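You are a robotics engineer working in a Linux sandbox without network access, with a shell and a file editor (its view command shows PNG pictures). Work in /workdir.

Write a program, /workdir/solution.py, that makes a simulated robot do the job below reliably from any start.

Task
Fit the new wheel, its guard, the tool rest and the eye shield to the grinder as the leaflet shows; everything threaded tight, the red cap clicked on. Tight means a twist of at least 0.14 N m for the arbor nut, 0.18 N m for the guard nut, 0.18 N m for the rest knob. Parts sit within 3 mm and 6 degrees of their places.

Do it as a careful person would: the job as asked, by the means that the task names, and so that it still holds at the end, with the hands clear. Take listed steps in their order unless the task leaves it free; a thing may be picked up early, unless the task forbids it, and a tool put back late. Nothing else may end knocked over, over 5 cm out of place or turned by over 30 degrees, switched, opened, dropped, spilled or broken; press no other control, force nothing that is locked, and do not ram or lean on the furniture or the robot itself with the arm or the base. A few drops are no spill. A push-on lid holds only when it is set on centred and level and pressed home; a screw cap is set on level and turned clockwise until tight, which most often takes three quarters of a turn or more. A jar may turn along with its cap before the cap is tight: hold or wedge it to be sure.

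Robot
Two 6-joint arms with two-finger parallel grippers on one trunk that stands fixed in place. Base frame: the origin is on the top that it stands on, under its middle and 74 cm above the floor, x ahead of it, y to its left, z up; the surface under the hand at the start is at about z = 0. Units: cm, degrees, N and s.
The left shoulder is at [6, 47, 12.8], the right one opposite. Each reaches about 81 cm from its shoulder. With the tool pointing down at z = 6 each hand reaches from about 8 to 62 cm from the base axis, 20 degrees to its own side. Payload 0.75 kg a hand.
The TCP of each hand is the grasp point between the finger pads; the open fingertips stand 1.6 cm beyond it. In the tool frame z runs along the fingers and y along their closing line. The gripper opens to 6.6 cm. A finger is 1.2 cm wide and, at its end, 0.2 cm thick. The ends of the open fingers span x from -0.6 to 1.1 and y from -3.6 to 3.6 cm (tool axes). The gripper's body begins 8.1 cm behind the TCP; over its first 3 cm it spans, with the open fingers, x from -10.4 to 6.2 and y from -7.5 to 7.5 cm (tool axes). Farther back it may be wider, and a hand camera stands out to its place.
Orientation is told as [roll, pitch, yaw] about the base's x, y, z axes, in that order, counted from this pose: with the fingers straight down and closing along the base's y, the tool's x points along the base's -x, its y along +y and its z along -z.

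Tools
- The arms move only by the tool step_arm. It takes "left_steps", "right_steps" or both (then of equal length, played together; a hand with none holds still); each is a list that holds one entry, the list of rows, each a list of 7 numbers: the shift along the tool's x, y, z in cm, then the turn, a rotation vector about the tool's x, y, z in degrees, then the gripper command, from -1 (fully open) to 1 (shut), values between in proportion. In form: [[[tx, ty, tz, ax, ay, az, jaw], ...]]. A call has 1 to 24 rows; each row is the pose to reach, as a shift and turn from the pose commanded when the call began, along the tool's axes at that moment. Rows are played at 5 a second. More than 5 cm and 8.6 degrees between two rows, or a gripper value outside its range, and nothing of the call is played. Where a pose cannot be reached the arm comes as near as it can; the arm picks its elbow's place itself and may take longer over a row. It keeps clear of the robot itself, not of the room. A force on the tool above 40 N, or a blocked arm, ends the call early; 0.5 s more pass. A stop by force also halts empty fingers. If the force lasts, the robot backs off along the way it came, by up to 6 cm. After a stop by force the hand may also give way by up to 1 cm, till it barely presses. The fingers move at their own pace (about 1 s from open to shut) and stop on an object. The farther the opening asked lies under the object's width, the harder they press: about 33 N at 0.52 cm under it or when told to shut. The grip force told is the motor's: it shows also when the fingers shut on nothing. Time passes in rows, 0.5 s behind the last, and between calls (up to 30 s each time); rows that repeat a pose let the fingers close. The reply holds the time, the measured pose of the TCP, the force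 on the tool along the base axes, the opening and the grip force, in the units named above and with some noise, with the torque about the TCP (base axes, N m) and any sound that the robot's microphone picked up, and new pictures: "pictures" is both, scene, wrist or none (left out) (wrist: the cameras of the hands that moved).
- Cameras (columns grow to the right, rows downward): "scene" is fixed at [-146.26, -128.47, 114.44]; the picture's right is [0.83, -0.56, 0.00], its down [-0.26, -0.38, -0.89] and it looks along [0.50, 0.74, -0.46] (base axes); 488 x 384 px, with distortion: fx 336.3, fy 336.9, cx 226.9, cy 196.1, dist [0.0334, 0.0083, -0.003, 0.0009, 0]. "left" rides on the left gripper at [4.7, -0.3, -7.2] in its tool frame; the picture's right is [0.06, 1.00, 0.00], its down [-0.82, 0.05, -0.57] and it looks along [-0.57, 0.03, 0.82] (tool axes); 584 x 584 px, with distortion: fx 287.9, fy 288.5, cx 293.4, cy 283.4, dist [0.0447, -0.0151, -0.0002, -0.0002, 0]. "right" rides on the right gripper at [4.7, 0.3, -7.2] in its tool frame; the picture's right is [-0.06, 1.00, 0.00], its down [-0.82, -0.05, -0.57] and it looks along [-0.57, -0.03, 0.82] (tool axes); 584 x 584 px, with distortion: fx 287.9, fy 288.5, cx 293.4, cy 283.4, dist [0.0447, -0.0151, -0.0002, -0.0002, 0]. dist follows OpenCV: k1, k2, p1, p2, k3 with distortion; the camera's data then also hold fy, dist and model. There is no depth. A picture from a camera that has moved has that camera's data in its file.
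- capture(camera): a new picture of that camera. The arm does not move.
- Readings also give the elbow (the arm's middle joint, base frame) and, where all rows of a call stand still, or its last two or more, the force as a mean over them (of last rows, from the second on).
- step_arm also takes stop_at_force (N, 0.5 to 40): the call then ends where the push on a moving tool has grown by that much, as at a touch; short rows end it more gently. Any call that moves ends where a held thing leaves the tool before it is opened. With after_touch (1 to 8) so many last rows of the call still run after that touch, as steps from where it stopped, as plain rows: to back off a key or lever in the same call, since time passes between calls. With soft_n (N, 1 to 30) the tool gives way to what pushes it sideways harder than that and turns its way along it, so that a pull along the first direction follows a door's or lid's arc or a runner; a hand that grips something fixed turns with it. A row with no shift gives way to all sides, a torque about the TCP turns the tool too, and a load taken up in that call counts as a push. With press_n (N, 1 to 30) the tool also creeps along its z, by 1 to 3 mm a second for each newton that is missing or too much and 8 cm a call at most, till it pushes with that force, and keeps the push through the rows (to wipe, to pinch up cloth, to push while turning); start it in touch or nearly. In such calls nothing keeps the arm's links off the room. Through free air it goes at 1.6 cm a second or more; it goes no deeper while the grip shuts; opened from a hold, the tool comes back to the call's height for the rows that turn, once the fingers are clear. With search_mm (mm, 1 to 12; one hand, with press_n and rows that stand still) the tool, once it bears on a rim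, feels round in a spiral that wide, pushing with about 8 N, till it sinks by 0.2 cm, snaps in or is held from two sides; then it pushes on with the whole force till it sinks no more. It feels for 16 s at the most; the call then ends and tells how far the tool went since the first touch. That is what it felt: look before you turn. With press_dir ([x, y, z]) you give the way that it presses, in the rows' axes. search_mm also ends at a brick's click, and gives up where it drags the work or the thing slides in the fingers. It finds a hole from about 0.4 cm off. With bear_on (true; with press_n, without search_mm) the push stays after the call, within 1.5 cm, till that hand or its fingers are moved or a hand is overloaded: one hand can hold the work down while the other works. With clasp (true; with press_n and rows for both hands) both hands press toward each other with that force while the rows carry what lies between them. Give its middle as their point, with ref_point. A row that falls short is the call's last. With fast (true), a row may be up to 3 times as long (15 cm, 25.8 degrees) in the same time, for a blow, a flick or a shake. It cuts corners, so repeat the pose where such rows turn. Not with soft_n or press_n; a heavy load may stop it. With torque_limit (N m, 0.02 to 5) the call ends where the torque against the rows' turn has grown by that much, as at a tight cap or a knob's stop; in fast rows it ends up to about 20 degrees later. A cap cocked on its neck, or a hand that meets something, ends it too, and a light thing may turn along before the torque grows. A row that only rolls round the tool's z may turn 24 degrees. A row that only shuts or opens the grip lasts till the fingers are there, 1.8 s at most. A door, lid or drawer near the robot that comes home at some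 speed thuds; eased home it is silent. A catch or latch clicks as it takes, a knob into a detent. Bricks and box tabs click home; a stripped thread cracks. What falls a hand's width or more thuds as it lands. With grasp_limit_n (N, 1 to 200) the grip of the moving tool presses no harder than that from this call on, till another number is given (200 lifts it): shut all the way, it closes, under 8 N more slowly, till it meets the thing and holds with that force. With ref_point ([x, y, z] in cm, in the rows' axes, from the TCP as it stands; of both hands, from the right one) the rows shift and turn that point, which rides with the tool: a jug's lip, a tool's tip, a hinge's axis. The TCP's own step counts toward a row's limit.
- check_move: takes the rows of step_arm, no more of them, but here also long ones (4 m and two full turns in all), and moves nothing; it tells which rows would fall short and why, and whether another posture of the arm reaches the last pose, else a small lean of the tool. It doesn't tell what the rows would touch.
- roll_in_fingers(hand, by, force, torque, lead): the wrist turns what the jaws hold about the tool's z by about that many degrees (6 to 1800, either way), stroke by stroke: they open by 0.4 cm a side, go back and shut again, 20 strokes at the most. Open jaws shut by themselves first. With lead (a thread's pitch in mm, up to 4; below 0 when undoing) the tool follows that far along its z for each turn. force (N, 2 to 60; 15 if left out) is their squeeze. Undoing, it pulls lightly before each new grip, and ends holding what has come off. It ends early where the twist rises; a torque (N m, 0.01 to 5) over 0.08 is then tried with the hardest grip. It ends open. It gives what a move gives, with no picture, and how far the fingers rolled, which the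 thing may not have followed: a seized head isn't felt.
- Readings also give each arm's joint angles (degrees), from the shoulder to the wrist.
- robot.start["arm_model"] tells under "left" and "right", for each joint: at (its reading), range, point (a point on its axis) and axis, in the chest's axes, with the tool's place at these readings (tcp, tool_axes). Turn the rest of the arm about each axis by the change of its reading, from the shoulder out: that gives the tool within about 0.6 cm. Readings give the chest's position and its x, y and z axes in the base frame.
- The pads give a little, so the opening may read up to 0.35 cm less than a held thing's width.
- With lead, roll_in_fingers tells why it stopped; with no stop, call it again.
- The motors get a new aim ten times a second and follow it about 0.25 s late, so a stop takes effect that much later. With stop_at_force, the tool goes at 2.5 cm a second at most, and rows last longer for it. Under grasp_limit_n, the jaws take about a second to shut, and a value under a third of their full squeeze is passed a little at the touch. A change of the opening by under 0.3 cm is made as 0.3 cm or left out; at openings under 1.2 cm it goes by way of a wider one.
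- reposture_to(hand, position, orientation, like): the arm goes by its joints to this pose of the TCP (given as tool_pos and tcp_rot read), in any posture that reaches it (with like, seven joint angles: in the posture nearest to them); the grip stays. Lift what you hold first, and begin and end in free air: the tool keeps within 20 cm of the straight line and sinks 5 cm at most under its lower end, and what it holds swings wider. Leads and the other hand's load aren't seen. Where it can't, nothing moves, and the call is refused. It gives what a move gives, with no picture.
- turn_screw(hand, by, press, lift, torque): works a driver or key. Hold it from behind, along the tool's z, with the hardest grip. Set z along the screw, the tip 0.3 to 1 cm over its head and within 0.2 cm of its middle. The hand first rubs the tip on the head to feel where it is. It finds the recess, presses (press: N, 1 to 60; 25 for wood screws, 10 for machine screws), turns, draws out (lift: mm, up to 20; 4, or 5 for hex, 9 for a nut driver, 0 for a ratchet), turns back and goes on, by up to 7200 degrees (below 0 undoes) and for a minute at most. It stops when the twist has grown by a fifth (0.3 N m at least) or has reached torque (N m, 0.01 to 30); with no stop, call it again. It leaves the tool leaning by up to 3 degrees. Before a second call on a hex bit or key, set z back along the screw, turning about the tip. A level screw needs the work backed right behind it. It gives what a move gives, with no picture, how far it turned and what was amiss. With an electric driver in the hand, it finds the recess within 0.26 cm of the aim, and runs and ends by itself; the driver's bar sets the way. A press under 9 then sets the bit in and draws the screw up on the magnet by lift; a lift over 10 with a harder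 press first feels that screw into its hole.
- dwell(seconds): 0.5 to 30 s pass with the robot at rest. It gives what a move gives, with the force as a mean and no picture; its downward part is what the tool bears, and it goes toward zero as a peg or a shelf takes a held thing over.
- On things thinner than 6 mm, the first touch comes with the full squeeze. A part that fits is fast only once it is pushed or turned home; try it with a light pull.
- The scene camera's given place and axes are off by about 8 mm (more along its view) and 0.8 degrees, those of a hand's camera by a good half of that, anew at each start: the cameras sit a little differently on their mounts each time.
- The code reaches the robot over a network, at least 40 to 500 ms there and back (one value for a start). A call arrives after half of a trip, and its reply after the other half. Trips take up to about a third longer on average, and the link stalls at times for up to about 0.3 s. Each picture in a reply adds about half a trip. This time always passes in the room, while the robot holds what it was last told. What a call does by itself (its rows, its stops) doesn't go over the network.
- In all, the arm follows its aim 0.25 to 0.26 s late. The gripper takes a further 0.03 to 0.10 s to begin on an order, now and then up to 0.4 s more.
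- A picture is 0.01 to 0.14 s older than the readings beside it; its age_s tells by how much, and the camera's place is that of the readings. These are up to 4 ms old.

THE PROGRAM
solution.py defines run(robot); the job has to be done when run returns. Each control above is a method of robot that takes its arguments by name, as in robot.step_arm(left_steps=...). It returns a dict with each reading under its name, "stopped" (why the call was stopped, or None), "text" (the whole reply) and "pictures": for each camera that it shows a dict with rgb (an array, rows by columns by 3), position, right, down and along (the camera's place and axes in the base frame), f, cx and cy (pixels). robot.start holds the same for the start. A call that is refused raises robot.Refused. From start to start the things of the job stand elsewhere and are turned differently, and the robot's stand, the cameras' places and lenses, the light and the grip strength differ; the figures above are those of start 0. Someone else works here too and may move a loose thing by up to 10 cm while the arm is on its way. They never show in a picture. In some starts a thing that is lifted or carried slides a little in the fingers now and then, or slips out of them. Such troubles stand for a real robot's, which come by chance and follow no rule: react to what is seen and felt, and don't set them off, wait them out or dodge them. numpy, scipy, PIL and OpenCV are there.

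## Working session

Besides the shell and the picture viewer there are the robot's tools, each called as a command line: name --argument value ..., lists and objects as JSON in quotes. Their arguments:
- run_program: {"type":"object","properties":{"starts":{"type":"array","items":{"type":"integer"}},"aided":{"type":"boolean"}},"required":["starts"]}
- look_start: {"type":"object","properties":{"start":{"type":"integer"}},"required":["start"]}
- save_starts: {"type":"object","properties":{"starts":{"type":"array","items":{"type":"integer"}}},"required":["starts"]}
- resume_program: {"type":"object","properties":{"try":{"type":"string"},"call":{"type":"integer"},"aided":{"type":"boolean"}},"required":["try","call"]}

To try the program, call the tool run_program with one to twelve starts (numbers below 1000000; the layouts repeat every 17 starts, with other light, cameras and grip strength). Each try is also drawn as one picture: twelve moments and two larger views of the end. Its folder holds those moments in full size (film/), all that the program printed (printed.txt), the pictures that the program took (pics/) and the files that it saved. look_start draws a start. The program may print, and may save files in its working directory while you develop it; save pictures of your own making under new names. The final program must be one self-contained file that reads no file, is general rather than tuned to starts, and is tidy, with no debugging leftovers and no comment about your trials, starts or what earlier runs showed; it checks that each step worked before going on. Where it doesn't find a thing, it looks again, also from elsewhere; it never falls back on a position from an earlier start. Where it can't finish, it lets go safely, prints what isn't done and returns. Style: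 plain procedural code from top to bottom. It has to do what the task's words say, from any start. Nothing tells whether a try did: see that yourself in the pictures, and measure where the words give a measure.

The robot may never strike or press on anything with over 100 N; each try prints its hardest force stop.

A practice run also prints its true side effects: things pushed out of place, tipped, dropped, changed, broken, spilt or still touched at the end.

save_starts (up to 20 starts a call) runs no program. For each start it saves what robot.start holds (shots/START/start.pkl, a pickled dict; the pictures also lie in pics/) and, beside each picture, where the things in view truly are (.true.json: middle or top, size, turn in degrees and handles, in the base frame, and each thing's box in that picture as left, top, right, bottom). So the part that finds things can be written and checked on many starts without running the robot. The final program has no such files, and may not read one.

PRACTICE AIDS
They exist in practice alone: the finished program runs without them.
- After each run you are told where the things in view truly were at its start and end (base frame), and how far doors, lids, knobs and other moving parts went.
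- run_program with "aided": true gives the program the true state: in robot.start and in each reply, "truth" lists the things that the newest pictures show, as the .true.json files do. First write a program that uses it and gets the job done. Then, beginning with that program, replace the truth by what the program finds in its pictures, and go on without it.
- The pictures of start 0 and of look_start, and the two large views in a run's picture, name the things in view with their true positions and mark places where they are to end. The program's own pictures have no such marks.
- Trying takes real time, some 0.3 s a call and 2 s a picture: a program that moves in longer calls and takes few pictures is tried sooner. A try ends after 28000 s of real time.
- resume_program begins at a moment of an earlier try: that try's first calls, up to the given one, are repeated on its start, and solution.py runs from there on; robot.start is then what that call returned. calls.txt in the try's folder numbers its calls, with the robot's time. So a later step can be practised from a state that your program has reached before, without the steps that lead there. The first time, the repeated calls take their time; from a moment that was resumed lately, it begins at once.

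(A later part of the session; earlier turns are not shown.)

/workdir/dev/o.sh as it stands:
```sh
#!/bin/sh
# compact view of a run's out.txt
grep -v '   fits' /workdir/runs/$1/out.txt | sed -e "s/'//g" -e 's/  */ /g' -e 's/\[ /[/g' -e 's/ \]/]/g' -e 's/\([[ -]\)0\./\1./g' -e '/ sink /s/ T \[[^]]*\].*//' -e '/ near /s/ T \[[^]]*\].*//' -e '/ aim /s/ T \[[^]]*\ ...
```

run_program --starts '[0,1,2,3,4,5,6,7,8,9,10,11]' --aided true

```text
start 0: the program ran to its end; ended at 637 s after 179 calls; force stops 0; side effects: none; picture: runs/018_start0/film.png
truly, at the start (base frame, cm): guard back middle [43.6, 15.4, 0.7], turned -164.0 degrees; shaft collar middle [40.6, 32.4, 0.5], turned -14.0 degrees; wheel flange middle [62.2, 29.7, 0.4], turned -133.0 degrees; wheel flange middle [26.5, -2.1, 0.4], turned -116.0 degrees; wheel bush middle [29.3, -15.0, 0.8], turned 111.0 degrees; new grinding wheel middle [25.9, 23.5, 3.8], turned -127.0 degrees; guard sleeve middle [14.5, -16.2, 2.3], turned -147.0 degrees; guard sleeve middle [41.0, -34.6, 2.3], turned 60.0 degrees; guard sleeve middle [19.5, -25.2, 2.3], turned -26.0 degrees; guard hood middle [45.0, -22.1, 3.1], turned -91.0 degrees; tool rest middle [22.8, -15.1, 2.6], turned -92.0 degrees; spark guard middle [42.5, -40.0, 2.1], turned 72.0 degrees; eye shield middle [26.7, 44.2, 2.4], turned 16.0 degrees; arbor nut middle [49.9, 1.3, 0.6], turned -168.0 degrees; guard nut middle [27.8, -22.1, 0.8], turned 156.0 degrees; guard nut middle [26.2, 5.5, 0.8], turned -110.0 degrees
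truly, at the end (base frame, cm): guard back middle [42.1, -1.9, 13.2], turned -90.0 degrees; wheel flange middle [62.2, 29.7, 0.4], turned -133.0 degrees; new grinding wheel middle [24.5, 21.4, 3.4], turned -141.0 degrees; guard sleeve middle [14.5, -16.2, 2.3], turned -147.0 degrees; guard sleeve middle [41.0, -34.6, 2.3], turned 60.0 degrees; guard sleeve middle [19.5, -25.2, 2.3], turned -26.0 degrees; guard hood middle [45.0, -22.1, 3.1], turned -91.0 degrees; tool rest middle [22.8, -15.1, 2.6], turned -92.0 degrees; spark guard middle [42.5, -40.0, 2.1], turned 72.0 degrees; eye shield middle [26.7, 44.2, 2.4], turned 16.0 degrees; arbor nut middle [49.9, 1.3, 0.6], turned -168.0 degrees; guard nut middle [27.8, -22.1, 0.8], turned 156.0 degrees; guard nut middle [24.9, -28.2, 0.8], turned 100.0 degrees; post cap middle [32.7, -19.6, 0.7], turned -155.0 degrees; peg board middle [36.8, -39.5, 1.4], turned -90.0 degrees; wheel block middle [26.0, 23.5, 1.5], turned -127.0 degrees
Not done: wheel, flange, arbor nut, sleeve, sleeve, sleeve, hood, guard nut, guard nut, guard nut, tool rest, knob, spark guard, eye shield, cap.

start 1: the program ran to its end; ended at 847 s after 267 calls; force stops 0; side effects: none; picture: runs/018_start1/film.png
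truly, at the start (base frame, cm): guard back middle [54.8, -9.0, 0.7], turned 126.0 degrees; wheel flange middle [34.3, 15.6, 0.4], turned -145.0 degrees; wheel bush middle [23.3, -20.7, 0.8], turned 78.0 degrees; new grinding wheel middle [49.3, 13.2, 3.8], turned -113.0 degrees; guard sleeve middle [43.5, -71.1, 2.3], turned -9.0 degrees; guard sleeve middle [20.7, -56.3, 2.3], turned -179.0 degrees; guard sleeve middle [28.2, -45.9, 2.3], turned 173.0 degrees; guard hood middle [45.7, -43.5, 3.1], turned -90.0 degrees; spark guard middle [29.9, -62.3, 2.1], turned 146.0 degrees; eye shield middle [17.7, -12.7, 2.4], turned -26.0 degrees; arbor nut middle [25.2, -32.6, 0.6], turned -69.0 degrees; guard nut middle [32.9, -43.2, 0.8], turned -89.0 degrees; guard nut middle [12.4, -64.0, 0.8], turned 16.0 degrees; rest knob middle [20.9, -38.5, 1.3], turned 129.0 degrees; swivel head middle [40.0, 49.5, 3.3], turned -90.0 degrees; peg board middle [36.8, -59.5, 1.4], turned -90.0 degrees
truly, at the end (base frame, cm): guard back middle [42.1, -22.0, 13.2], turned -90.0 degrees; new grinding wheel middle [40.3, -22.0, 15.5], turned 125.0 degrees; guard sleeve middle [43.5, -71.1, 2.3], turned -9.0 degrees; guard sleeve middle [20.7, -56.3, 2.3], turned -179.0 degrees; guard sleeve middle [28.2, -45.9, 2.3], turned 173.0 degrees; guard hood middle [45.7, -43.5, 3.1], turned -90.0 degrees; spark guard middle [29.9, -62.3, 2.1], turned 146.0 degrees; eye shield middle [17.7, -12.7, 2.4], turned -26.0 degrees; guard nut middle [32.9, -43.2, 0.8], turned -89.0 degrees; guard nut middle [13.4, -22.3, 0.8], turned -71.0 degrees; guard nut middle [12.4, -64.0, 0.8], turned 16.0 degrees; rest knob middle [20.9, -38.5, 1.3], turned 129.0 degrees; swivel head middle [40.0, 49.5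, 3.3], turned -90.0 degrees; fork side middle [28.3, 59.7, 0.4], turned -90.0 degrees; peg board middle [36.8, -59.5, 1.4], turned -90.0 degrees; foam tyre middle [41.8, 66.5, 1.9], turned -90.0 degrees
Not done: arbor nut, sleeve, sleeve, sleeve, hood, guard nut, guard nut, guard nut, tool rest, knob, spark guard, eye shield, cap.

start 2: the program ran to its end; ended at 2159 s after 657 calls; force stops 0; side effects: none; picture: runs/018_start2/film.png
truly, at the start (base frame, cm): motor bearing middle [22.1, 38.1, 0.6], turned 21.0 degrees; guard back middle [38.2, 23.5, 0.7], turned -90.0 degrees; wheel flange middle [46.1, 50.4, 0.4], turned 73.0 degrees; wheel flange middle [20.8, 23.0, 0.4], turned -117.0 degrees; wheel bush middle [44.4, 7.9, 0.8], turned 132.0 degrees; new grinding wheel middle [32.1, 39.4, 3.8], turned -79.0 degrees; guard sleeve middle [29.9, -26.6, 2.3], turned -136.0 degrees; guard sleeve middle [22.4, -40.4, 2.3], turned 14.0 degrees; guard sleeve middle [14.4, -26.1, 2.3], turned -155.0 degrees; guard hood middle [36.7, -15.2, 3.1], turned -92.0 degrees; tool rest middle [41.5, -41.2, 2.6], turned -93.0 degrees; spark guard middle [20.6, 0.9, 2.1], turned -15.0 degrees; eye shield middle [56.4, 27.2, 2.4], turned 17.0 degrees; arbor nut middle [50.6, 6.0, 0.6], turned -43.0 degrees; guard nut middle [16.7, 12.3, 0.8], turned 46.0 degrees; guard nut middle [25.1, -6.0, 0.8], turned 72.0 degrees
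truly, at the end (base frame, cm): guard back middle [37.2, 3.0, 13.2], turned -90.0 degrees; wheel flange middle [35.3, 3.1, 16.7], turned 156.0 degrees; new grinding wheel middle [35.2, 3.1, 15.5], turned -58.0 degrees; guard sleeve middle [31.8, 10.4, 15.0], turned -57.0 degrees; guard hood middle [37.1, 3.0, 15.9], turned -90.0 degrees; tool rest middle [26.6, -1.0, 15.1], turned -89.0 degrees; spark guard middle [28.2, 8.5, 14.6], turned -90.0 degrees; eye shield middle [25.2, 7.2, 15.7], turned -89.0 degrees; guard nut middle [31.9, 10.4, 18.4], turned 90.0 degrees; guard nut middle [31.9, -4.3, 18.4], turned 100.0 degrees; guard nut middle [43.4, 3.0, 18.4], turned 105.0 degrees; rest knob middle [25.9, -2.4, 14.5], turned 45.0 degrees; post cap middle [27.5, 9.2, 18.8], turned -26.0 degrees; wheel block middle [32.1, 39.4, 1.5], turned -79.0 degrees; peg board middle [31.8, -34.5, 1.4], turned -90.0 degrees; swivel head middle [35.0, 74.5, 3.3], turned -90.0 degrees
All parts are fitted.

start 3: the program ran to its end; ended at 3757 s after 1235 calls; force stops 0; side effects: none; picture: runs/018_start3/film.png
truly, at the start (base frame, cm): motor bearing middle [16.4, 9.9, 0.6], turned -94.0 degrees; guard back middle [40.7, 17.5, 0.7], turned -125.0 degrees; wheel flange middle [23.7, 16.8, 0.4], turned 15.0 degrees; wheel flange middle [4.1, 15.4, 0.4], turned 25.0 degrees; new grinding wheel middle [52.1, 36.1, 3.8], turned -102.0 degrees; guard sleeve middle [23.7, -36.9, 2.3], turned 81.0 degrees; guard sleeve middle [39.4, -45.9, 3.5], turned 52.0 degrees; guard sleeve middle [33.9, -48.0, 2.3], turned -64.0 degrees; guard hood middle [44.9, -23.0, 3.1], turned -89.0 degrees; tool rest middle [25.7, -21.7, 2.6], turned 107.0 degrees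; spark guard middle [27.4, -51.9, 2.1], turned -154.0 degrees; eye shield middle [20.8, 33.0, 2.4], turned 31.0 degrees; guard nut middle [30.7, -13.6, 0.8], turned -11.0 degrees; guard nut middle [31.8, -32.3, 0.8], turned -54.0 degrees; guard nut middle [51.1, -37.3, 0.8], turned 163.0 degrees; peg board middle [40.4, -40.6, 1.4], turned -109.0 degrees
truly, at the end (base frame, cm): guard back middle [42.2, -2.0, 13.2], turned -90.0 degrees; new grinding wheel middle [40.4, -2.0, 15.5], turned -165.0 degrees; guard sleeve middle [36.9, 5.4, 15.0], turned 94.0 degrees; guard sleeve middle [48.4, -2.0, 15.0], turned -108.0 degrees; guard hood middle [42.2, -2.0, 15.9], turned -90.0 degrees; tool rest middle [31.7, -6.0, 15.1], turned -89.0 degrees; spark guard middle [33.2, 3.5, 14.6], turned -90.0 degrees; eye shield middle [30.1, 2.3, 15.7], turned -90.0 degrees; guard nut middle [36.9, 5.4, 18.4], turned 60.0 degrees; guard nut middle [36.9, -9.4, 18.4], turned 120.0 degrees; post cap middle [20.7, 2.4, 0.7], turned -36.0 degrees; peg board middle [40.4, -40.6, 1.4], turned -109.0 degrees; wheel block middle [52.1, 36.2, 1.5], turned -102.0 degrees; swivel head middle [40.0, 69.5, 3.3], turned -90.0 degrees
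Not done: guard nut may be loose, cap.

start 4: the program ran to its end; ended at 388 s after 124 calls; force stops 0; side effects: arbor collar is still touched; picture: runs/018_start4/film.png
truly, at the start (base frame, cm): motor bearing middle [15.1, -3.0, 0.6], turned 95.0 degrees; guard back middle [55.5, 17.5, 0.7], turned -82.0 degrees; shaft collar middle [27.2, -19.0, 0.5], turned 71.0 degrees; wheel flange middle [37.2, 8.8, 0.4], turned 42.0 degrees; wheel flange middle [29.3, 5.2, 0.4], turned -18.0 degrees; new grinding wheel middle [33.4, 25.6, 3.8], turned -57.0 degrees; guard sleeve middle [32.5, -17.2, 2.3], turned 92.0 degrees; guard sleeve middle [39.8, -50.4, 2.3], turned 16.0 degrees; guard sleeve middle [35.7, -22.1, 2.3], turned -134.0 degrees; guard hood middle [45.7, -23.5, 3.1], turned -90.0 degrees; tool rest middle [25.9, -27.6, 2.6], turned 23.0 degrees; spark guard middle [28.9, -11.7, 2.1], turned -118.0 degrees; eye shield middle [8.2, 26.7, 2.4], turned 125.0 degrees; arbor nut middle [20.7, 19.1, 0.6], turned -70.0 degrees; guard nut middle [47.1, -35.4, 0.8], turned -138.0 degrees; post cap middle [34.3, -18.7, 0.7], turned -4.0 degrees
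truly, at the end (base frame, cm): motor bearing middle [40.3, -2.0, 12.4], turned 90.0 degrees; guard back middle [42.2, -2.0, 13.2], turned -90.0 degrees; shaft collar middle [40.2, -2.1, 14.1], turned 133.0 degrees; wheel flange middle [37.2, 8.8, 0.4], turned 42.0 degrees; wheel flange middle [29.3, 5.2, 0.4], turned -18.0 degrees; new grinding wheel middle [33.4, 25.6, 3.8], turned -57.0 degrees; guard sleeve middle [32.5, -17.2, 2.3], turned 92.0 degrees; guard sleeve middle [35.7, -22.1, 2.3], turned -134.0 degrees; guard hood middle [45.7, -23.5, 3.1], turned -90.0 degrees; tool rest middle [25.9, -27.6, 2.6], turned 23.0 degrees; spark guard middle [28.9, -11.7, 2.1], turned -118.0 degrees; eye shield middle [8.2, 26.7, 2.4], turned 125.0 degrees; post cap middle [34.3, -18.7, 0.7], turned -4.0 degrees; wheel block middle [33.4, 25.6, 1.5], turned -57.0 degrees; wheel end leaflet middle [63.9, -31.0, 13.3], turned -90.0 degrees; peg board middle [36.8, -39.5, 1.4], turned -90.0 degrees
Not done: collar, flange, bush, wheel, flange, arbor nut, sleeve, sleeve, sleeve, hood, guard nut, guard nut, guard nut, tool rest, knob, spark guard, eye shield, cap.

start 5: the program ran to its end; ended at 2768 s after 790 calls; force stops 0; side effects: none; picture: runs/018_start5/film.png
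truly, at the start (base frame, cm): guard back middle [47.5, 24.5, 0.7], turned -5.0 degrees; shaft collar middle [47.3, 11.6, 0.5], turned 35.0 degrees; wheel flange middle [25.0, 19.9, 0.4], turned 146.0 degrees; wheel flange middle [33.4, 17.9, 0.4], turned -3.0 degrees; wheel bush middle [26.6, 5.8, 0.8], turned -100.0 degrees; new grinding wheel middle [45.2, 42.5, 3.8], turned -86.0 degrees; guard sleeve middle [27.1, -21.1, 2.3], turned -5.0 degrees; guard sleeve middle [25.6, -38.5, 2.3], turned -131.0 degrees; guard sleeve middle [24.3, -24.2, 2.3], turned 106.0 degrees; guard hood middle [38.2, -16.6, 3.1], turned -97.0 degrees; tool rest middle [12.9, -27.1, 2.6], turned -62.0 degrees; spark guard middle [19.7, -18.2, 2.1], turned 142.0 degrees; eye shield middle [23.2, 39.9, 2.4], turned -56.0 degrees; arbor nut middle [24.0, -6.2, 0.6], turned 67.0 degrees; guard nut middle [39.7, 12.0, 0.8], turned -47.0 degrees; guard nut middle [16.9, -5.4, 0.8], turned -137.0 degrees
truly, at the end (base frame, cm): guard back middle [37.1, 3.1, 13.2], turned -90.0 degrees; wheel flange middle [35.3, 3.0, 16.7], turned 71.0 degrees; new grinding wheel middle [35.2, 3.0, 15.5], turned -74.0 degrees; guard sleeve middle [31.9, 10.3, 15.0], turned 136.0 degrees; guard hood middle [37.1, 3.0, 15.9], turned -90.0 degrees; tool rest middle [26.6, -1.0, 15.1], turned -88.0 degrees; spark guard middle [28.2, 8.5, 14.6], turned -90.0 degrees; eye shield middle [25.2, 7.3, 15.7], turned -90.0 degrees; guard nut middle [31.9, -4.3, 18.4], turned 109.0 degrees; guard nut middle [31.9, 10.3, 18.4], turned -19.0 degrees; guard nut middle [43.4, 3.0, 18.4], turned -21.0 degrees; rest knob middle [25.9, -2.4, 14.5], turned -57.0 degrees; post cap middle [27.5, 9.2, 18.8], turned 97.0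 degrees; peg board middle [31.8, -34.5, 1.4], turned -90.0 degrees; wheel block middle [45.2, 42.5, 1.5], turned -87.0 degrees; swivel head middle [35.0, 74.4, 3.3], turned -90.0 degrees
All parts are fitted.

start 6: the program ran to its end; ended at 2318 s after 677 calls; force stops 0; side effects: none; picture: runs/018_start6/film.png
truly, at the start (base frame, cm): motor bearing middle [24.1, 5.9, 0.6], turned -21.0 degrees; guard back middle [47.3, 20.2, 0.7], turned 163.0 degrees; shaft collar middle [19.6, -1.3, 0.5], turned -49.0 degrees; wheel flange middle [8.2, 8.5, 0.4], turned -135.0 degrees; wheel flange middle [33.0, 14.4, 0.4], turned 178.0 degrees; new grinding wheel middle [30.1, 41.5, 3.8], turned -105.0 degrees; guard sleeve middle [36.4, -46.0, 2.3], turned 84.0 degrees; guard hood middle [40.2, -17.6, 3.1], turned -89.0 degrees; tool rest middle [19.7, -17.3, 2.6], turned 131.0 degrees; spark guard middle [29.0, -46.4, 2.1], turned 114.0 degrees; eye shield middle [0.4, 19.6, 2.4], turned -55.0 degrees; arbor nut middle [18.0, 4.8, 0.6], turned -107.0 degrees; guard nut middle [20.5, -10.0, 0.8], turned -58.0 degrees; guard nut middle [27.2, 12.4, 0.8], turned 78.0 degrees; guard nut middle [49.6, 0.0, 0.8], turned -19.0 degrees; rest knob middle [44.8, -31.7, 1.3], turned -131.0 degrees
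truly, at the end (base frame, cm): guard back middle [37.2, 3.0, 13.2], turned -90.0 degrees; new grinding wheel middle [35.4, 3.0, 15.5], turned 112.0 degrees; guard sleeve middle [31.9, 10.4, 15.0], turned 73.0 degrees; guard sleeve middle [31.9, -4.4, 15.0], turned -123.0 degrees; guard hood middle [37.2, 3.1, 15.9], turned -90.0 degrees; tool rest middle [26.6, -1.0, 15.1], turned -89.0 degrees; spark guard middle [28.2, 8.5, 14.6], turned -91.0 degrees; eye shield middle [25.2, 7.2, 15.7], turned -90.0 degrees; guard nut middle [31.9, -4.3, 18.4], turned 118.0 degrees; guard nut middle [31.9, 10.3, 18.4], turned 147.0 degrees; rest knob middle [25.9, -2.4, 14.5], turned -39.0 degrees; post cap middle [27.5, 9.2, 18.8], turned 168.0 degrees; wheel block middle [30.1, 41.5, 1.5], turned -105.0 degrees; peg board middle [31.8, -34.5, 1.4], turned -90.0 degrees; swivel head middle [35.0, 74.4, 3.3], turned -90.0 degrees
All parts are fitted.

start 7: the program ran to its end; ended at 2039 s after 704 calls; force stops 0; side effects: none; picture: runs/018_start7/film.png
truly, at the start (base frame, cm): motor bearing middle [15.5, 10.3, 0.6], turned -127.0 degrees; guard back middle [46.3, 28.7, 0.7], turned 178.0 degrees; shaft collar middle [23.9, 27.0, 0.5], turned -35.0 degrees; wheel flange middle [15.5, 35.3, 0.4], turned 106.0 degrees; wheel bush middle [51.2, 2.0, 0.8], turned 75.0 degrees; new grinding wheel middle [38.0, 42.6, 3.8], turned -72.0 degrees; guard sleeve middle [23.1, -3.1, 2.3], turned 24.0 degrees; guard sleeve middle [25.3, -45.7, 2.3], turned 22.0 degrees; guard hood middle [37.9, -13.8, 3.1], turned -76.0 degrees; tool rest middle [8.4, -17.4, 2.6], turned -115.0 degrees; spark guard middle [20.0, -39.8, 2.1], turned 64.0 degrees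; eye shield middle [23.4, 41.6, 2.4], turned -170.0 degrees; arbor nut middle [22.6, 1.5, 0.6], turned 29.0 degrees; guard nut middle [39.2, -33.7, 0.8], turned -118.0 degrees; guard nut middle [23.1, -21.8, 0.8], turned -21.0 degrees; rest knob middle [8.9, -27.0, 1.3], turned 39.0 degrees
truly, at the end (base frame, cm): new grinding wheel middle [35.3, 3.1, 15.5], turned -56.0 degrees; guard hood middle [37.2, 3.0, 15.9], turned -90.0 degrees; tool rest middle [8.4, -17.4, 2.6], turned -115.0 degrees; spark guard middle [20.0, -39.8, 2.1], turned 64.0 degrees; eye shield middle [23.4, 41.6, 2.4], turned -170.0 degrees; guard nut middle [16.6, 3.6, 0.8], turned 156.0 degrees; guard nut middle [31.9, 10.3, 18.4], turned 117.0 degrees; rest knob middle [8.9, -27.0, 1.3], turned 39.0 degrees; post cap middle [25.6, 12.9, 0.7], turned 124.0 degrees; wheel block middle [38.0, 42.5, 1.5], turned -72.0 degrees; peg board middle [31.8, -34.5, 1.4], turned -90.0 degrees; swivel head middle [35.0, 74.4, 3.3], turned -90.0 degrees
Not done: guard nut, guard nut, tool rest, knob, spark guard, eye shield, cap.

start 8: the program ran to its end; ended at 721 s after 208 calls; force stops 0; side effects: none; picture: runs/018_start8/film.png
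truly, at the start (base frame, cm): motor bearing middle [26.4, 11.4, 0.6], turned -2.0 degrees; guard back middle [52.5, 13.1, 0.7], turned -1.0 degrees; wheel flange middle [15.0, 16.7, 0.4], turned -46.0 degrees; wheel flange middle [36.3, 15.8, 0.4], turned -177.0 degrees; new grinding wheel middle [45.2, 37.2, 3.8], turned -112.0 degrees; guard sleeve middle [23.3, -36.4, 2.3], turned -104.0 degrees; guard sleeve middle [42.9, -50.3, 2.3], turned 55.0 degrees; guard hood middle [43.0, -21.7, 3.1], turned 99.0 degrees; tool rest middle [26.0, -20.0, 2.6], turned -3.0 degrees; spark guard middle [17.9, -36.0, 2.1], turned 172.0 degrees; eye shield middle [19.6, 7.1, 2.4], turned -167.0 degrees; arbor nut middle [34.1, 25.4, 0.6], turned -33.0 degrees; guard nut middle [22.1, -4.2, 0.8], turned -69.0 degrees; guard nut middle [27.3, -7.8, 0.8], turned 74.0 degrees; rest knob middle [49.3, -39.5, 1.3], turned -35.0 degrees; peg board middle [36.8, -39.5, 1.4], turned -90.0 degrees
truly, at the end (base frame, cm): guard back middle [42.1, -1.9, 13.2], turned -90.0 degrees; wheel flange middle [71.5, -20.7, 0.7], turned 30.0 degrees; new grinding wheel middle [40.4, -1.9, 15.5], turned -172.0 degrees; guard sleeve middle [23.3, -36.4, 2.3], turned -104.0 degrees; guard sleeve middle [42.9, -50.3, 2.3], turned 55.0 degrees; guard sleeve middle [45.2, -45.9, 2.3], turned -48.0 degrees; guard hood middle [43.0, -21.7, 3.1], turned 99.0 degrees; tool rest middle [26.0, -20.0, 2.6], turned -3.0 degrees; spark guard middle [17.9, -36.0, 2.1], turned 172.0 degrees; eye shield middle [19.6, 7.1, 2.4], turned -167.0 degrees; arbor nut middle [34.1, 25.4, 0.6], turned -33.0 degrees; guard nut middle [27.3, -7.8, 0.8], turned 74.0 degrees; rest knob middle [49.3, -39.5, 1.3], turned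 -35.0 degrees; peg board middle [36.8, -39.5, 1.4], turned -90.0 degrees; wheel block middle [45.3, 37.2, 1.5], turned -112.0 degrees; swivel head middle [40.0, 69.4, 3.3], turned -90.0 degrees
Not done: flange, arbor nut, sleeve, sleeve, sleeve, hood, guard nut, guard nut, guard nut, tool rest, knob, spark guard, eye shield, cap.

start 9: the program ran to its end; ended at 2127 s after 676 calls; force stops 0; side effects: none; picture: runs/018_start9/film.png
truly, at the start (base frame, cm): motor bearing middle [26.9, 49.4, 0.6], turned -167.0 degrees; guard back middle [41.0, 24.3, 0.7], turned -83.0 degrees; shaft collar middle [22.7, 7.7, 0.5], turned -120.0 degrees; wheel flange middle [11.3, 32.6, 0.4], turned -59.0 degrees; wheel flange middle [4.4, 13.8, 0.4], turned -52.0 degrees; wheel bush middle [17.8, 9.8, 0.8], turned 29.0 degrees; new grinding wheel middle [38.2, 44.7, 3.8], turned -80.0 degrees; guard sleeve middle [23.4, 2.0, 2.3], turned -79.0 degrees; guard sleeve middle [31.0, -20.9, 2.3], turned 2.0 degrees; guard sleeve middle [19.5, -43.5, 2.3], turned 145.0 degrees; guard hood middle [40.7, -18.5, 3.1], turned -90.0 degrees; tool rest middle [29.0, -46.2, 2.6], turned 52.0 degrees; spark guard middle [15.1, -28.0, 2.1], turned 144.0 degrees; eye shield middle [25.0, 33.4, 2.4], turned 6.0 degrees; arbor nut middle [51.7, 5.2, 0.6], turned -88.0 degrees; guard nut middle [17.4, -34.1, 0.8], turned 10.0 degrees
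truly, at the end (base frame, cm): guard back middle [37.1, 3.0, 13.2], turned -90.0 degrees; new grinding wheel middle [35.2, 3.0, 15.5], turned -69.0 degrees; guard sleeve middle [31.9, 10.4, 15.0], turned 144.0 degrees; guard sleeve middle [31.9, -4.3, 15.0], turned 37.0 degrees; guard hood middle [37.2, 3.1, 15.9], turned -90.0 degrees; tool rest middle [26.6, -1.0, 15.1], turned -89.0 degrees; spark guard middle [28.2, 8.5, 14.6], turned -90.0 degrees; eye shield middle [25.1, 7.3, 15.7], turned -90.0 degrees; guard nut middle [31.9, -4.3, 18.4], turned 172.0 degrees; guard nut middle [43.4, 3.0, 18.4], turned 104.0 degrees; guard nut middle [31.9, 10.4, 18.4], turned -85.0 degrees; rest knob middle [25.9, -2.4, 14.5], turned 145.0 degrees; post cap middle [27.5, 9.2, 18.8], turned -91.0 degrees; peg board middle [31.8, -34.5, 1.4], turned -90.0 degrees; wheel block middle [38.2, 44.7, 1.5], turned -80.0 degrees; swivel head middle [35.0, 74.5, 3.3], turned -90.0 degrees
All parts are fitted.

start 10: the program ran to its end; ended at 2137 s after 696 calls; force stops 0; side effects: none; picture: runs/018_start10/film.png
truly, at the start (base frame, cm): guard back middle [44.1, 24.2, 0.7], turned 12.0 degrees; shaft collar middle [25.1, 31.9, 0.5], turned -176.0 degrees; wheel flange middle [24.9, 24.3, 0.4], turned -95.0 degrees; wheel flange middle [19.5, 5.7, 0.4], turned 139.0 degrees; wheel bush middle [26.2, 17.2, 0.8], turned -100.0 degrees; new grinding wheel middle [40.7, 42.1, 3.8], turned -77.0 degrees; guard sleeve middle [46.9, -33.5, 2.3], turned -58.0 degrees; guard sleeve middle [39.9, -36.6, 3.5], turned 68.0 degrees; guard hood middle [45.7, -18.5, 3.1], turned -90.0 degrees; tool rest middle [24.6, -20.9, 2.6], turned -4.0 degrees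; spark guard middle [28.7, -28.2, 2.1], turned -59.0 degrees; eye shield middle [16.7, 35.9, 2.4], turned -116.0 degrees; arbor nut middle [26.6, -13.8, 0.6], turned 79.0 degrees; guard nut middle [29.3, 8.0, 0.8], turned 98.0 degrees; guard nut middle [21.5, -9.6, 0.8], turned 27.0 degrees; guard nut middle [25.1, -36.5, 0.8], turned 95.0 degrees
truly, at the end (base frame, cm): guard back middle [42.2, 3.1, 13.2], turned -90.0 degrees; new grinding wheel middle [40.4, 3.0, 15.5], turned -125.0 degrees; guard sleeve middle [36.9, -4.3, 15.0], turned -132.0 degrees; guard sleeve middle [36.8, 10.4, 15.0], turned -84.0 degrees; guard hood middle [42.2, 3.0, 15.9], turned -90.0 degrees; tool rest middle [31.7, -1.0, 15.1], turned -88.0 degrees; spark guard middle [33.2, 8.5, 14.6], turned -90.0 degrees; eye shield middle [30.2, 7.2, 15.7], turned -90.0 degrees; guard nut middle [36.9, 10.4, 18.4], turned 157.0 degrees; guard nut middle [48.4, 3.0, 18.4], turned 105.0 degrees; guard nut middle [36.9, -4.3, 18.4], turned 41.0 degrees; rest knob middle [30.9, -2.4, 14.5], turned -41.0 degrees; post cap middle [32.5, 9.2, 18.8], turned -63.0 degrees; wheel block middle [40.7, 42.1, 1.5], turned -77.0 degrees; peg board middle [40.3, -37.5, 1.4], turned -94.0 degrees
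All parts are fitted.

start 11: the program ran to its end; ended at 639 s after 190 calls; force stops 0; side effects: none; picture: runs/018_start11/film.png
truly, at the start (base frame, cm): motor bearing middle [9.9, -14.7, 0.6], turned 80.0 degrees; guard back middle [39.3, 15.7, 0.7], turned -83.0 degrees; wheel flange middle [23.1, 26.1, 0.4], turned -36.0 degrees; wheel flange middle [11.7, 35.5, 0.4], turned 152.0 degrees; new grinding wheel middle [33.2, 31.6, 3.8], turned -124.0 degrees; guard sleeve middle [33.3, -55.7, 2.3], turned 42.0 degrees; guard sleeve middle [40.8, -49.6, 2.3], turned -80.0 degrees; guard sleeve middle [43.0, -43.7, 2.3], turned -37.0 degrees; guard hood middle [40.7, -28.5, 3.1], turned -90.0 degrees; tool rest middle [20.9, -37.4, 2.6], turned -81.0 degrees; spark guard middle [23.4, -52.4, 2.1], turned 165.0 degrees; eye shield middle [-0.3, 12.7, 2.4], turned -121.0 degrees; post cap middle [20.2, 34.2, 0.7], turned 85.0 degrees; peg board middle [37.0, -44.7, 1.4], turned -79.0 degrees; wheel end leaflet middle [59.0, -35.2, 13.3], turned -90.0 degrees; wheel block middle [33.2, 31.6, 1.5], turned -124.0 degrees
truly, at the end (base frame, cm): guard back middle [37.1, -7.0, 13.2], turned -90.0 degrees; wheel flange middle [35.3, -7.0, 14.3], turned -143.0 degrees; wheel flange middle [11.7, 35.5, 0.4], turned 152.0 degrees; new grinding wheel middle [30.7, 31.5, 2.3], turned -134.0 degrees; guard sleeve middle [33.3, -55.7, 2.3], turned 42.0 degrees; guard sleeve middle [40.8, -49.6, 2.3], turned -80.0 degrees; guard sleeve middle [43.0, -43.7, 2.3], turned -37.0 degrees; guard hood middle [40.7, -28.5, 3.1], turned -90.0 degrees; tool rest middle [20.9, -37.4, 2.6], turned -81.0 degrees; spark guard middle [23.4, -52.4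, 2.1], turned 165.0 degrees; eye shield middle [-0.3, 12.7, 2.4], turned -121.0 degrees; rest knob middle [20.3, -15.9, 1.3], turned -75.0 degrees; post cap middle [20.2, 34.2, 0.7], turned 85.0 degrees; peg board middle [37.0, -44.7, 1.4], turned -79.0 degrees; wheel block middle [38.5, 32.4, 1.5], turned -110.0 degrees; swivel head middle [35.0, 64.5, 3.3], turned -90.0 degrees
Not done: wheel, flange, arbor nut, sleeve, sleeve, sleeve, hood, guard nut, guard nut, guard nut, tool rest, knob, spark guard, eye shield, cap.
```

```bash
cd /workdir; cp -r src /tmp/src_018
for s in 0 11; do echo "#### $s"; sh dev/o.sh 018_start$s 200 | sed -n '/===== wheel/,$p' | head -50; done
```

```text
#### 0
115 ===== wheel 3.58 left 30.0 [25.2 23.47 3.] l0.0 y-0 812 85
117 close .45 .8 [25.1 23.63 3.] l0.0 y0 true [25.9 23.5] z3.0 y-127 t0
118 close .49 .68 [25. 23.49 3.] l0.0 y0 true [25.9 23.5] z3.0 y-127 t0
120 near [.05 -.01 -.04] F [-1.4 -1.3 3.6]
122 ! step_arm stopped in row 6 (left hand): the held thing left the tool; the commanded pose is now the measured one
122 LOST left [24.02 23.4 5.62] l0.2 y-0
127 search wheel [24.02 23.4 5.62] 3 []
145 search wheel [23.53 21.06 3.] 3 []
148 search wheel [55. .] 2 []
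153 search wheel [6. 22.] 3 []
159 search wheel [6. -22.] 3 []
162 search wheel [54. -30.] 3 []
166 search wheel [54. 30.] 3 []
171 search wheel [20. -64.] 3 []
174 search wheel [42. -62.] 3 []
178 search wheel [26. 48.] 3 []
179 END 5 [wheel flange arbor nut sleeve sleeve sleeve hood guard nut guard nut guard nut tool rest knob spark guard eye shield cap] 1025
#### 11
123 ===== wheel 3.97 left 30.0 [33.41 31.74 3.] l0.0 y0 835 90
125 close .52 .86 [33.49 31.73 3.] l0.0 y0 true [33.2 31.6] z3.0 y-124 t0
126 close .38 .81 [33.46 31.67 3.] l0.0 y-0 true [33.2 31.6] z3.0 y-124 t0
128 near [-.04 .03 -.04] F [-1.5 1.4 2.1]
130 ! step_arm stopped in row 6 (left hand): the held thing left the tool; the commanded pose is now the measured one
130 LOST left [32.18 31.56 5.92] l0.2 y-0
134 search wheel [32.18 31.56 5.92] 3 []
152 search wheel [30.45 31.7 3.] 3 []
155 search wheel [66.71 -18.57 -.] 2 []
159 search wheel [55. .] 2 []
164 search wheel [6. 22.] 3 []
170 search wheel [6. -22.] 3 []
173 search wheel [54. -30.] 3 []
177 search wheel [54. 30.] 3 []
182 search wheel [20. -64.] 3 []
185 search wheel [42. -62.] 3 []
189 search wheel [26. 48.] 3 []
190 END 5 [wheel flange arbor nut sleeve sleeve sleeve hood guard nut guard nut guard nut tool rest knob spark guard eye shield cap] 1052
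```

```bash
cd /workdir; for s in 0 1 2 3 4 5 6 7 8 9 10 11; do echo "#### $s: $(grep -c LOST runs/018_start$s/out.txt) lost; $(grep -c 'down False' runs/018_start$s/out.txt) notdown; $(grep -c '=====' runs/018_start$s/out.txt) moves; $(grep missing runs/018_start$s/out.txt); $(tail -1 runs/018_start$s/out.txt | cut -c1-60)"; grep -E 'LOST|search|no route|no plan|refused' runs/018_start$s/out.txt | cut -c1-170; done
```

```text
#### 0: 1 lost; 1 notdown; 6 moves; 16 missing [] 433; 179 END 5 ['wheel', 'flange', 'arbor nut', 'sleeve', 'sleeve
122 LOST left [24.02 23.4   5.62] l0.2 y-0
127 search wheel [24.02 23.4   5.62] 3 []
145 search wheel [23.53 21.06  3.  ] 3 []
148 search wheel [55.  0.] 2 []
153 search wheel [ 6. 22.] 3 []
159 search wheel [  6. -22.] 3 []
162 search wheel [ 54. -30.] 3 []
166 search wheel [54. 30.] 3 []
171 search wheel [ 20. -64.] 3 []
174 search wheel [ 42. -62.] 3 []
178 search wheel [26. 48.] 3 []
#### 1: 2 lost; 3 notdown; 10 moves; 16 missing [] 374; 267 END 7 ['arbor nut', 'sleeve', 'sleeve', 'sleeve', 'hood'
42 LOST right [55.26 -8.98  4.56] l0.2 y-144
48 search guard back [55.26 -8.98  4.56] 3 [('[56.09 -8.64 -0.  ] l0.0 y-143', 0.69)]
204 LOST right [ 40.16 -22.2   20.06] l0.6 y54
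211 search arbor nut [ 40.16 -22.2   20.06] 3 []
228 search arbor nut [40.02 59.64 -0.  ] 3 []
231 search arbor nut [43.44 59.49  0.  ] 3 []
234 search arbor nut [36.77 62.11 -0.  ] 3 []
238 search arbor nut [55.  0.] 2 []
241 search arbor nut [ 6. 22.] 3 []
247 search arbor nut [  6. -22.] 3 []
250 search arbor nut [ 54. -30.] 3 []
254 search arbor nut [54. 30.] 3 []
258 search arbor nut [ 20. -64.] 3 []
262 search arbor nut [ 42. -62.] 3 []
266 search arbor nut [26. 48.] 3 []
#### 2: 1 lost; 5 notdown; 23 moves; 16 missing [] 418; 657 END 20 [] 2702
44 LOST left [35.7  24.91  5.  ] l0.2 y-0
48 search guard back [35.7  24.91  5.  ] 3 [('[35.67 24.36 -0.  ] l0.0 y-1', 0.79)]
388 search guard nut [16.66 12.11 -0.  ] 3 [('[16.36  7.19  0.  ] l0.0 y0', 0.79)]
#### 3: 5 lost; 35 notdown; 36 moves; 16 missing [] 421; 1235 END 19 ['guard nut may be loose', 'cap'] 4620
47 LOST left [40.66 20.37  5.1 ] l0.4 y-35
51 search guard back [40.66 20.37  5.1 ] 3 [('[39.79 19.83 -0.  ] l0.0 y-33', 0.77)]
145 search wheel [51.75 36.21  3.  ] 3 [('[51.85 36.12  3.  ] l0.0 y0', 0.58), ('[51.85 36.12  0.  ] l0.0 y0', 0.58)]
311 LOST right [ 41.1  -24.97   5.02] l0.6 y2
316 search hood [ 41.1  -24.97   5.02] 3 [('[ 39.15 -23.97  -0.  ] l0.0 y-3', 0.69)]
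343 LOST right [ 50.17 -35.08   3.27] l0.1 y-72
347 search guard nut [ 50.17 -35.08   3.27] 3 [('[ 49.47 -36.28  -0.  ] l0.0 y0', 0.56)]
532 LOST right [ 48.49 -36.36   5.29] l0.3 y0
536 search guard nut [ 48.49 -36.36   5.29] 3 []
554 search guard nut [ 50.28 -37.69   0.  ] 3 []
559 search guard nut [55.  0.] 3 []
564 search guard nut [ 6. 22.] 3 []
571 search guard nut [  6. -22.] 3 []
574 search guard nut [ 54. -30.] 3 [('[ 50.32 -37.7   -0.  ] l0.0 y-0', 0.59)]
609 LOST right [36.17 -9.57 17.18] l6.7 y18
613 search guard nut [36.17 -9.57 17.18] 3 []
631 search guard nut [ 51.44 -30.59  -0.  ] 3 []
636 search guard nut [55.  0.] 3 []
641 search guard nut [ 6. 22.] 3 []
648 search guard nut [  6. -22.] 3 []
651 search guard nut [ 54. -30.] 3 [('[ 52.08 -30.56  -0.  ] l0.0 y0', 0.51)]
1005 search cap [20.24  2.28 -0.  ] 3 [('[20.26  2.19  0.  ] l0.0 y-0', 0.75)]
1165 search cap [20.27  2.34 -0.  ] 3 [('[20.3   2.26  0.  ] l0.0 y0', 0.73)]
1208 search cap [20.2   2.12 -0.  ] 3 [('[20.23  2.05  0.  ] l0.0 y0', 0.72)]
#### 4: 0 lost; 7 notdown; 3 moves; 16 missing [] 421; 124 END 2 ['collar', 'flange', 'bush', 'wheel', 'flange', 'a
124 no route right [40.3  -1.82 15.53] l157.9 y-119 [19.98 -1.99  4.9 ] l158.4 y-156
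124 no route right [40.3  -1.82 15.53] l157.9 y-119 [ 17.98 -11.98   4.9 ] l158.4 y-180
124 no route right [40.3  -1.82 15.53] l157.9 y-119 [ 14.02 -24.02   4.9 ] l158.4 y0
124 no route right [40.3  -1.82 15.53] l157.9 y-119 [11.98 13.98  4.9 ] l158.4 y-84
124 no route right [40.3  -1.82 15.53] l157.9 y-119 [20.03 -2.    4.94] l160.0 y180
124 no route right [40.3  -1.82 15.53] l157.9 y-119 [ 18.03 -12.     4.94] l160.0 y180
124 no route right [40.3  -1.82 15.53] l157.9 y-119 [ 13.97 -24.     4.94] l160.0 y-0
124 no route right [40.3  -1.82 15.53] l157.9 y-119 [12.   14.03  4.94] l160.0 y-96
124 no route right [40.3  -1.82 15.53] l157.9 y-119 [19.98 -1.99  4.9 ] l158.4 y-156
124 no route right [40.3  -1.82 15.53] l157.9 y-119 [ 17.98 -11.98   4.9 ] l158.4 y-180
124 no route right [40.3  -1.82 15.53] l157.9 y-119 [ 14.02 -24.02   4.9 ] l158.4 y0
124 no route right [40.3  -1.82 15.53] l157.9 y-119 [11.98 13.98  4.9 ] l158.4 y-84
124 no route right [40.3  -1.82 15.53] l157.9 y-119 [20.03 -2.    4.94] l160.0 y180
124 no route right [40.3  -1.82 15.53] l157.9 y-119 [ 18.03 -12.     4.94] l160.0 y180
124 no route right [40.3  -1.82 15.53] l157.9 y-119 [ 13.97 -24.     4.94] l160.0 y-0
124 no route right [40.3  -1.82 15.53] l157.9 y-119 [12.   14.03  4.94] l160.0 y-96
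124 no route right [40.3  -1.82 15.53] l157.9 y-119 [ 24. -44.  31.] l180.0 y-170
#### 5: 3 lost; 3 notdown; 24 moves; 16 missing [] 420; 790 END 20 [] 3696
150 LOST left [34.48 18.66  3.66] l0.0 y-156
154 search flange [34.48 18.66  3.66] 3 [('[33.82 18.38  0.  ] l0.0 y-0', 0.81)]
540 LOST left [40.68 14.85  4.05] l0.1 y-108
544 search guard nut [40.68 14.85  4.05] 3 [('[40.66 14.    0.  ] l0.0 y-0', 0.69)]
745 LOST left [24.14 43.2   4.64] l0.2 y35
749 search eye shield [24.14 43.2   4.64] 3 [('[22.87 42.97 -0.  ] l0.0 y31', 0.8)]
#### 6: 0 lost; 2 notdown; 24 moves; 16 missing [] 415; 677 END 20 [] 2837
169 search arbor nut [19.43  5.91  0.  ] 3 [('[10.89  1.69 -0.  ] l0.0 y-0', 0.63)]
281 search sleeve [ 15.85 -39.53  -0.  ] 3 [('[ 15.91 -39.53  -0.  ] l0.0 y-0', 0.79)]
296 search sleeve [ 15.94 -39.54  -0.  ] 3 [('[ 15.91 -39.53  -0.  ] l0.0 y0', 0.77)]
#### 7: 3 lost; 27 notdown; 22 moves; 16 missing [] 379; 704 END 13 ['guard nut', 'guard nut', 'tool rest', 'knob', '
437 LOST left [29.51 12.09 17.23] l2.5 y-33
442 search guard nut [29.51 12.09 17.23] 3 []
449 LOST right [ 39.64 -34.46   2.73] l0.4 y108
454 search guard nut [ 39.64 -34.46   2.73] 3 [('[ 39.14 -33.37  -0.  ] l0.0 y0', 0.68)]
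603 LOST left [15.45  6.96 25.94] l0.6 y144
608 search guard nut [15.45  6.96 25.94] 3 [('[10.29  5.97 -0.  ] l0.0 y-0', 0.6)]
#### 8: 1 lost; 0 notdown; 7 moves; 16 missing [] 386; 208 END 6 ['flange', 'arbor nut', 'sleeve', 'sleeve', 'sleev
90 LOST right [40.43 -2.82 25.86] l0.6 y47
96 search flange [40.43 -2.82 25.86] 3 []
172 search flange [-5.59 27.95  0.  ] 3 []
177 search flange [55.  0.] 3 []
182 search flange [ 6. 22.] 3 []
188 search flange [  6. -22.] 3 []
191 search flange [ 54. -30.] 3 []
195 search flange [54. 30.] 3 []
200 search flange [ 20. -64.] 3 []
203 search flange [ 42. -62.] 3 []
207 search flange [26. 48.] 3 []
#### 9: 0 lost; 4 notdown; 24 moves; 16 missing [] 370; 676 END 20 [] 2731
89 search flange [ 3.94 14.09  0.  ] 3 [('[-0.45 20.27  0.  ] l0.0 y0', 0.71)]
284 search sleeve [ 18.23 -43.66  -0.  ] 3 [('[ 18.37 -43.66  -0.  ] l0.0 y0', 0.67)]
659 search cap [51.25 25.26 -0.  ] 3 [('[51.27 25.27 -0.  ] l0.0 y-0', 0.65)]
#### 10: 0 lost; 12 notdown; 21 moves; 16 missing [] 425; 696 END 20 [] 2809
#### 11: 1 lost; 2 notdown; 6 moves; 16 missing [] 437; 190 END 5 ['wheel', 'flange', 'arbor nut', 'sleeve', 'sleeve
130 LOST left [32.18 31.56  5.92] l0.2 y-0
134 search wheel [32.18 31.56  5.92] 3 []
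152 search wheel [30.45 31.7   3.  ] 3 []
155 search wheel [ 66.71 -18.57  -0.  ] 2 []
159 search wheel [55.  0.] 2 []
164 search wheel [ 6. 22.] 3 []
170 search wheel [  6. -22.] 3 []
173 search wheel [ 54. -30.] 3 []
177 search wheel [54. 30.] 3 []
182 search wheel [ 20. -64.] 3 []
185 search wheel [ 42. -62.] 3 []
189 search wheel [26. 48.] 3 []
```

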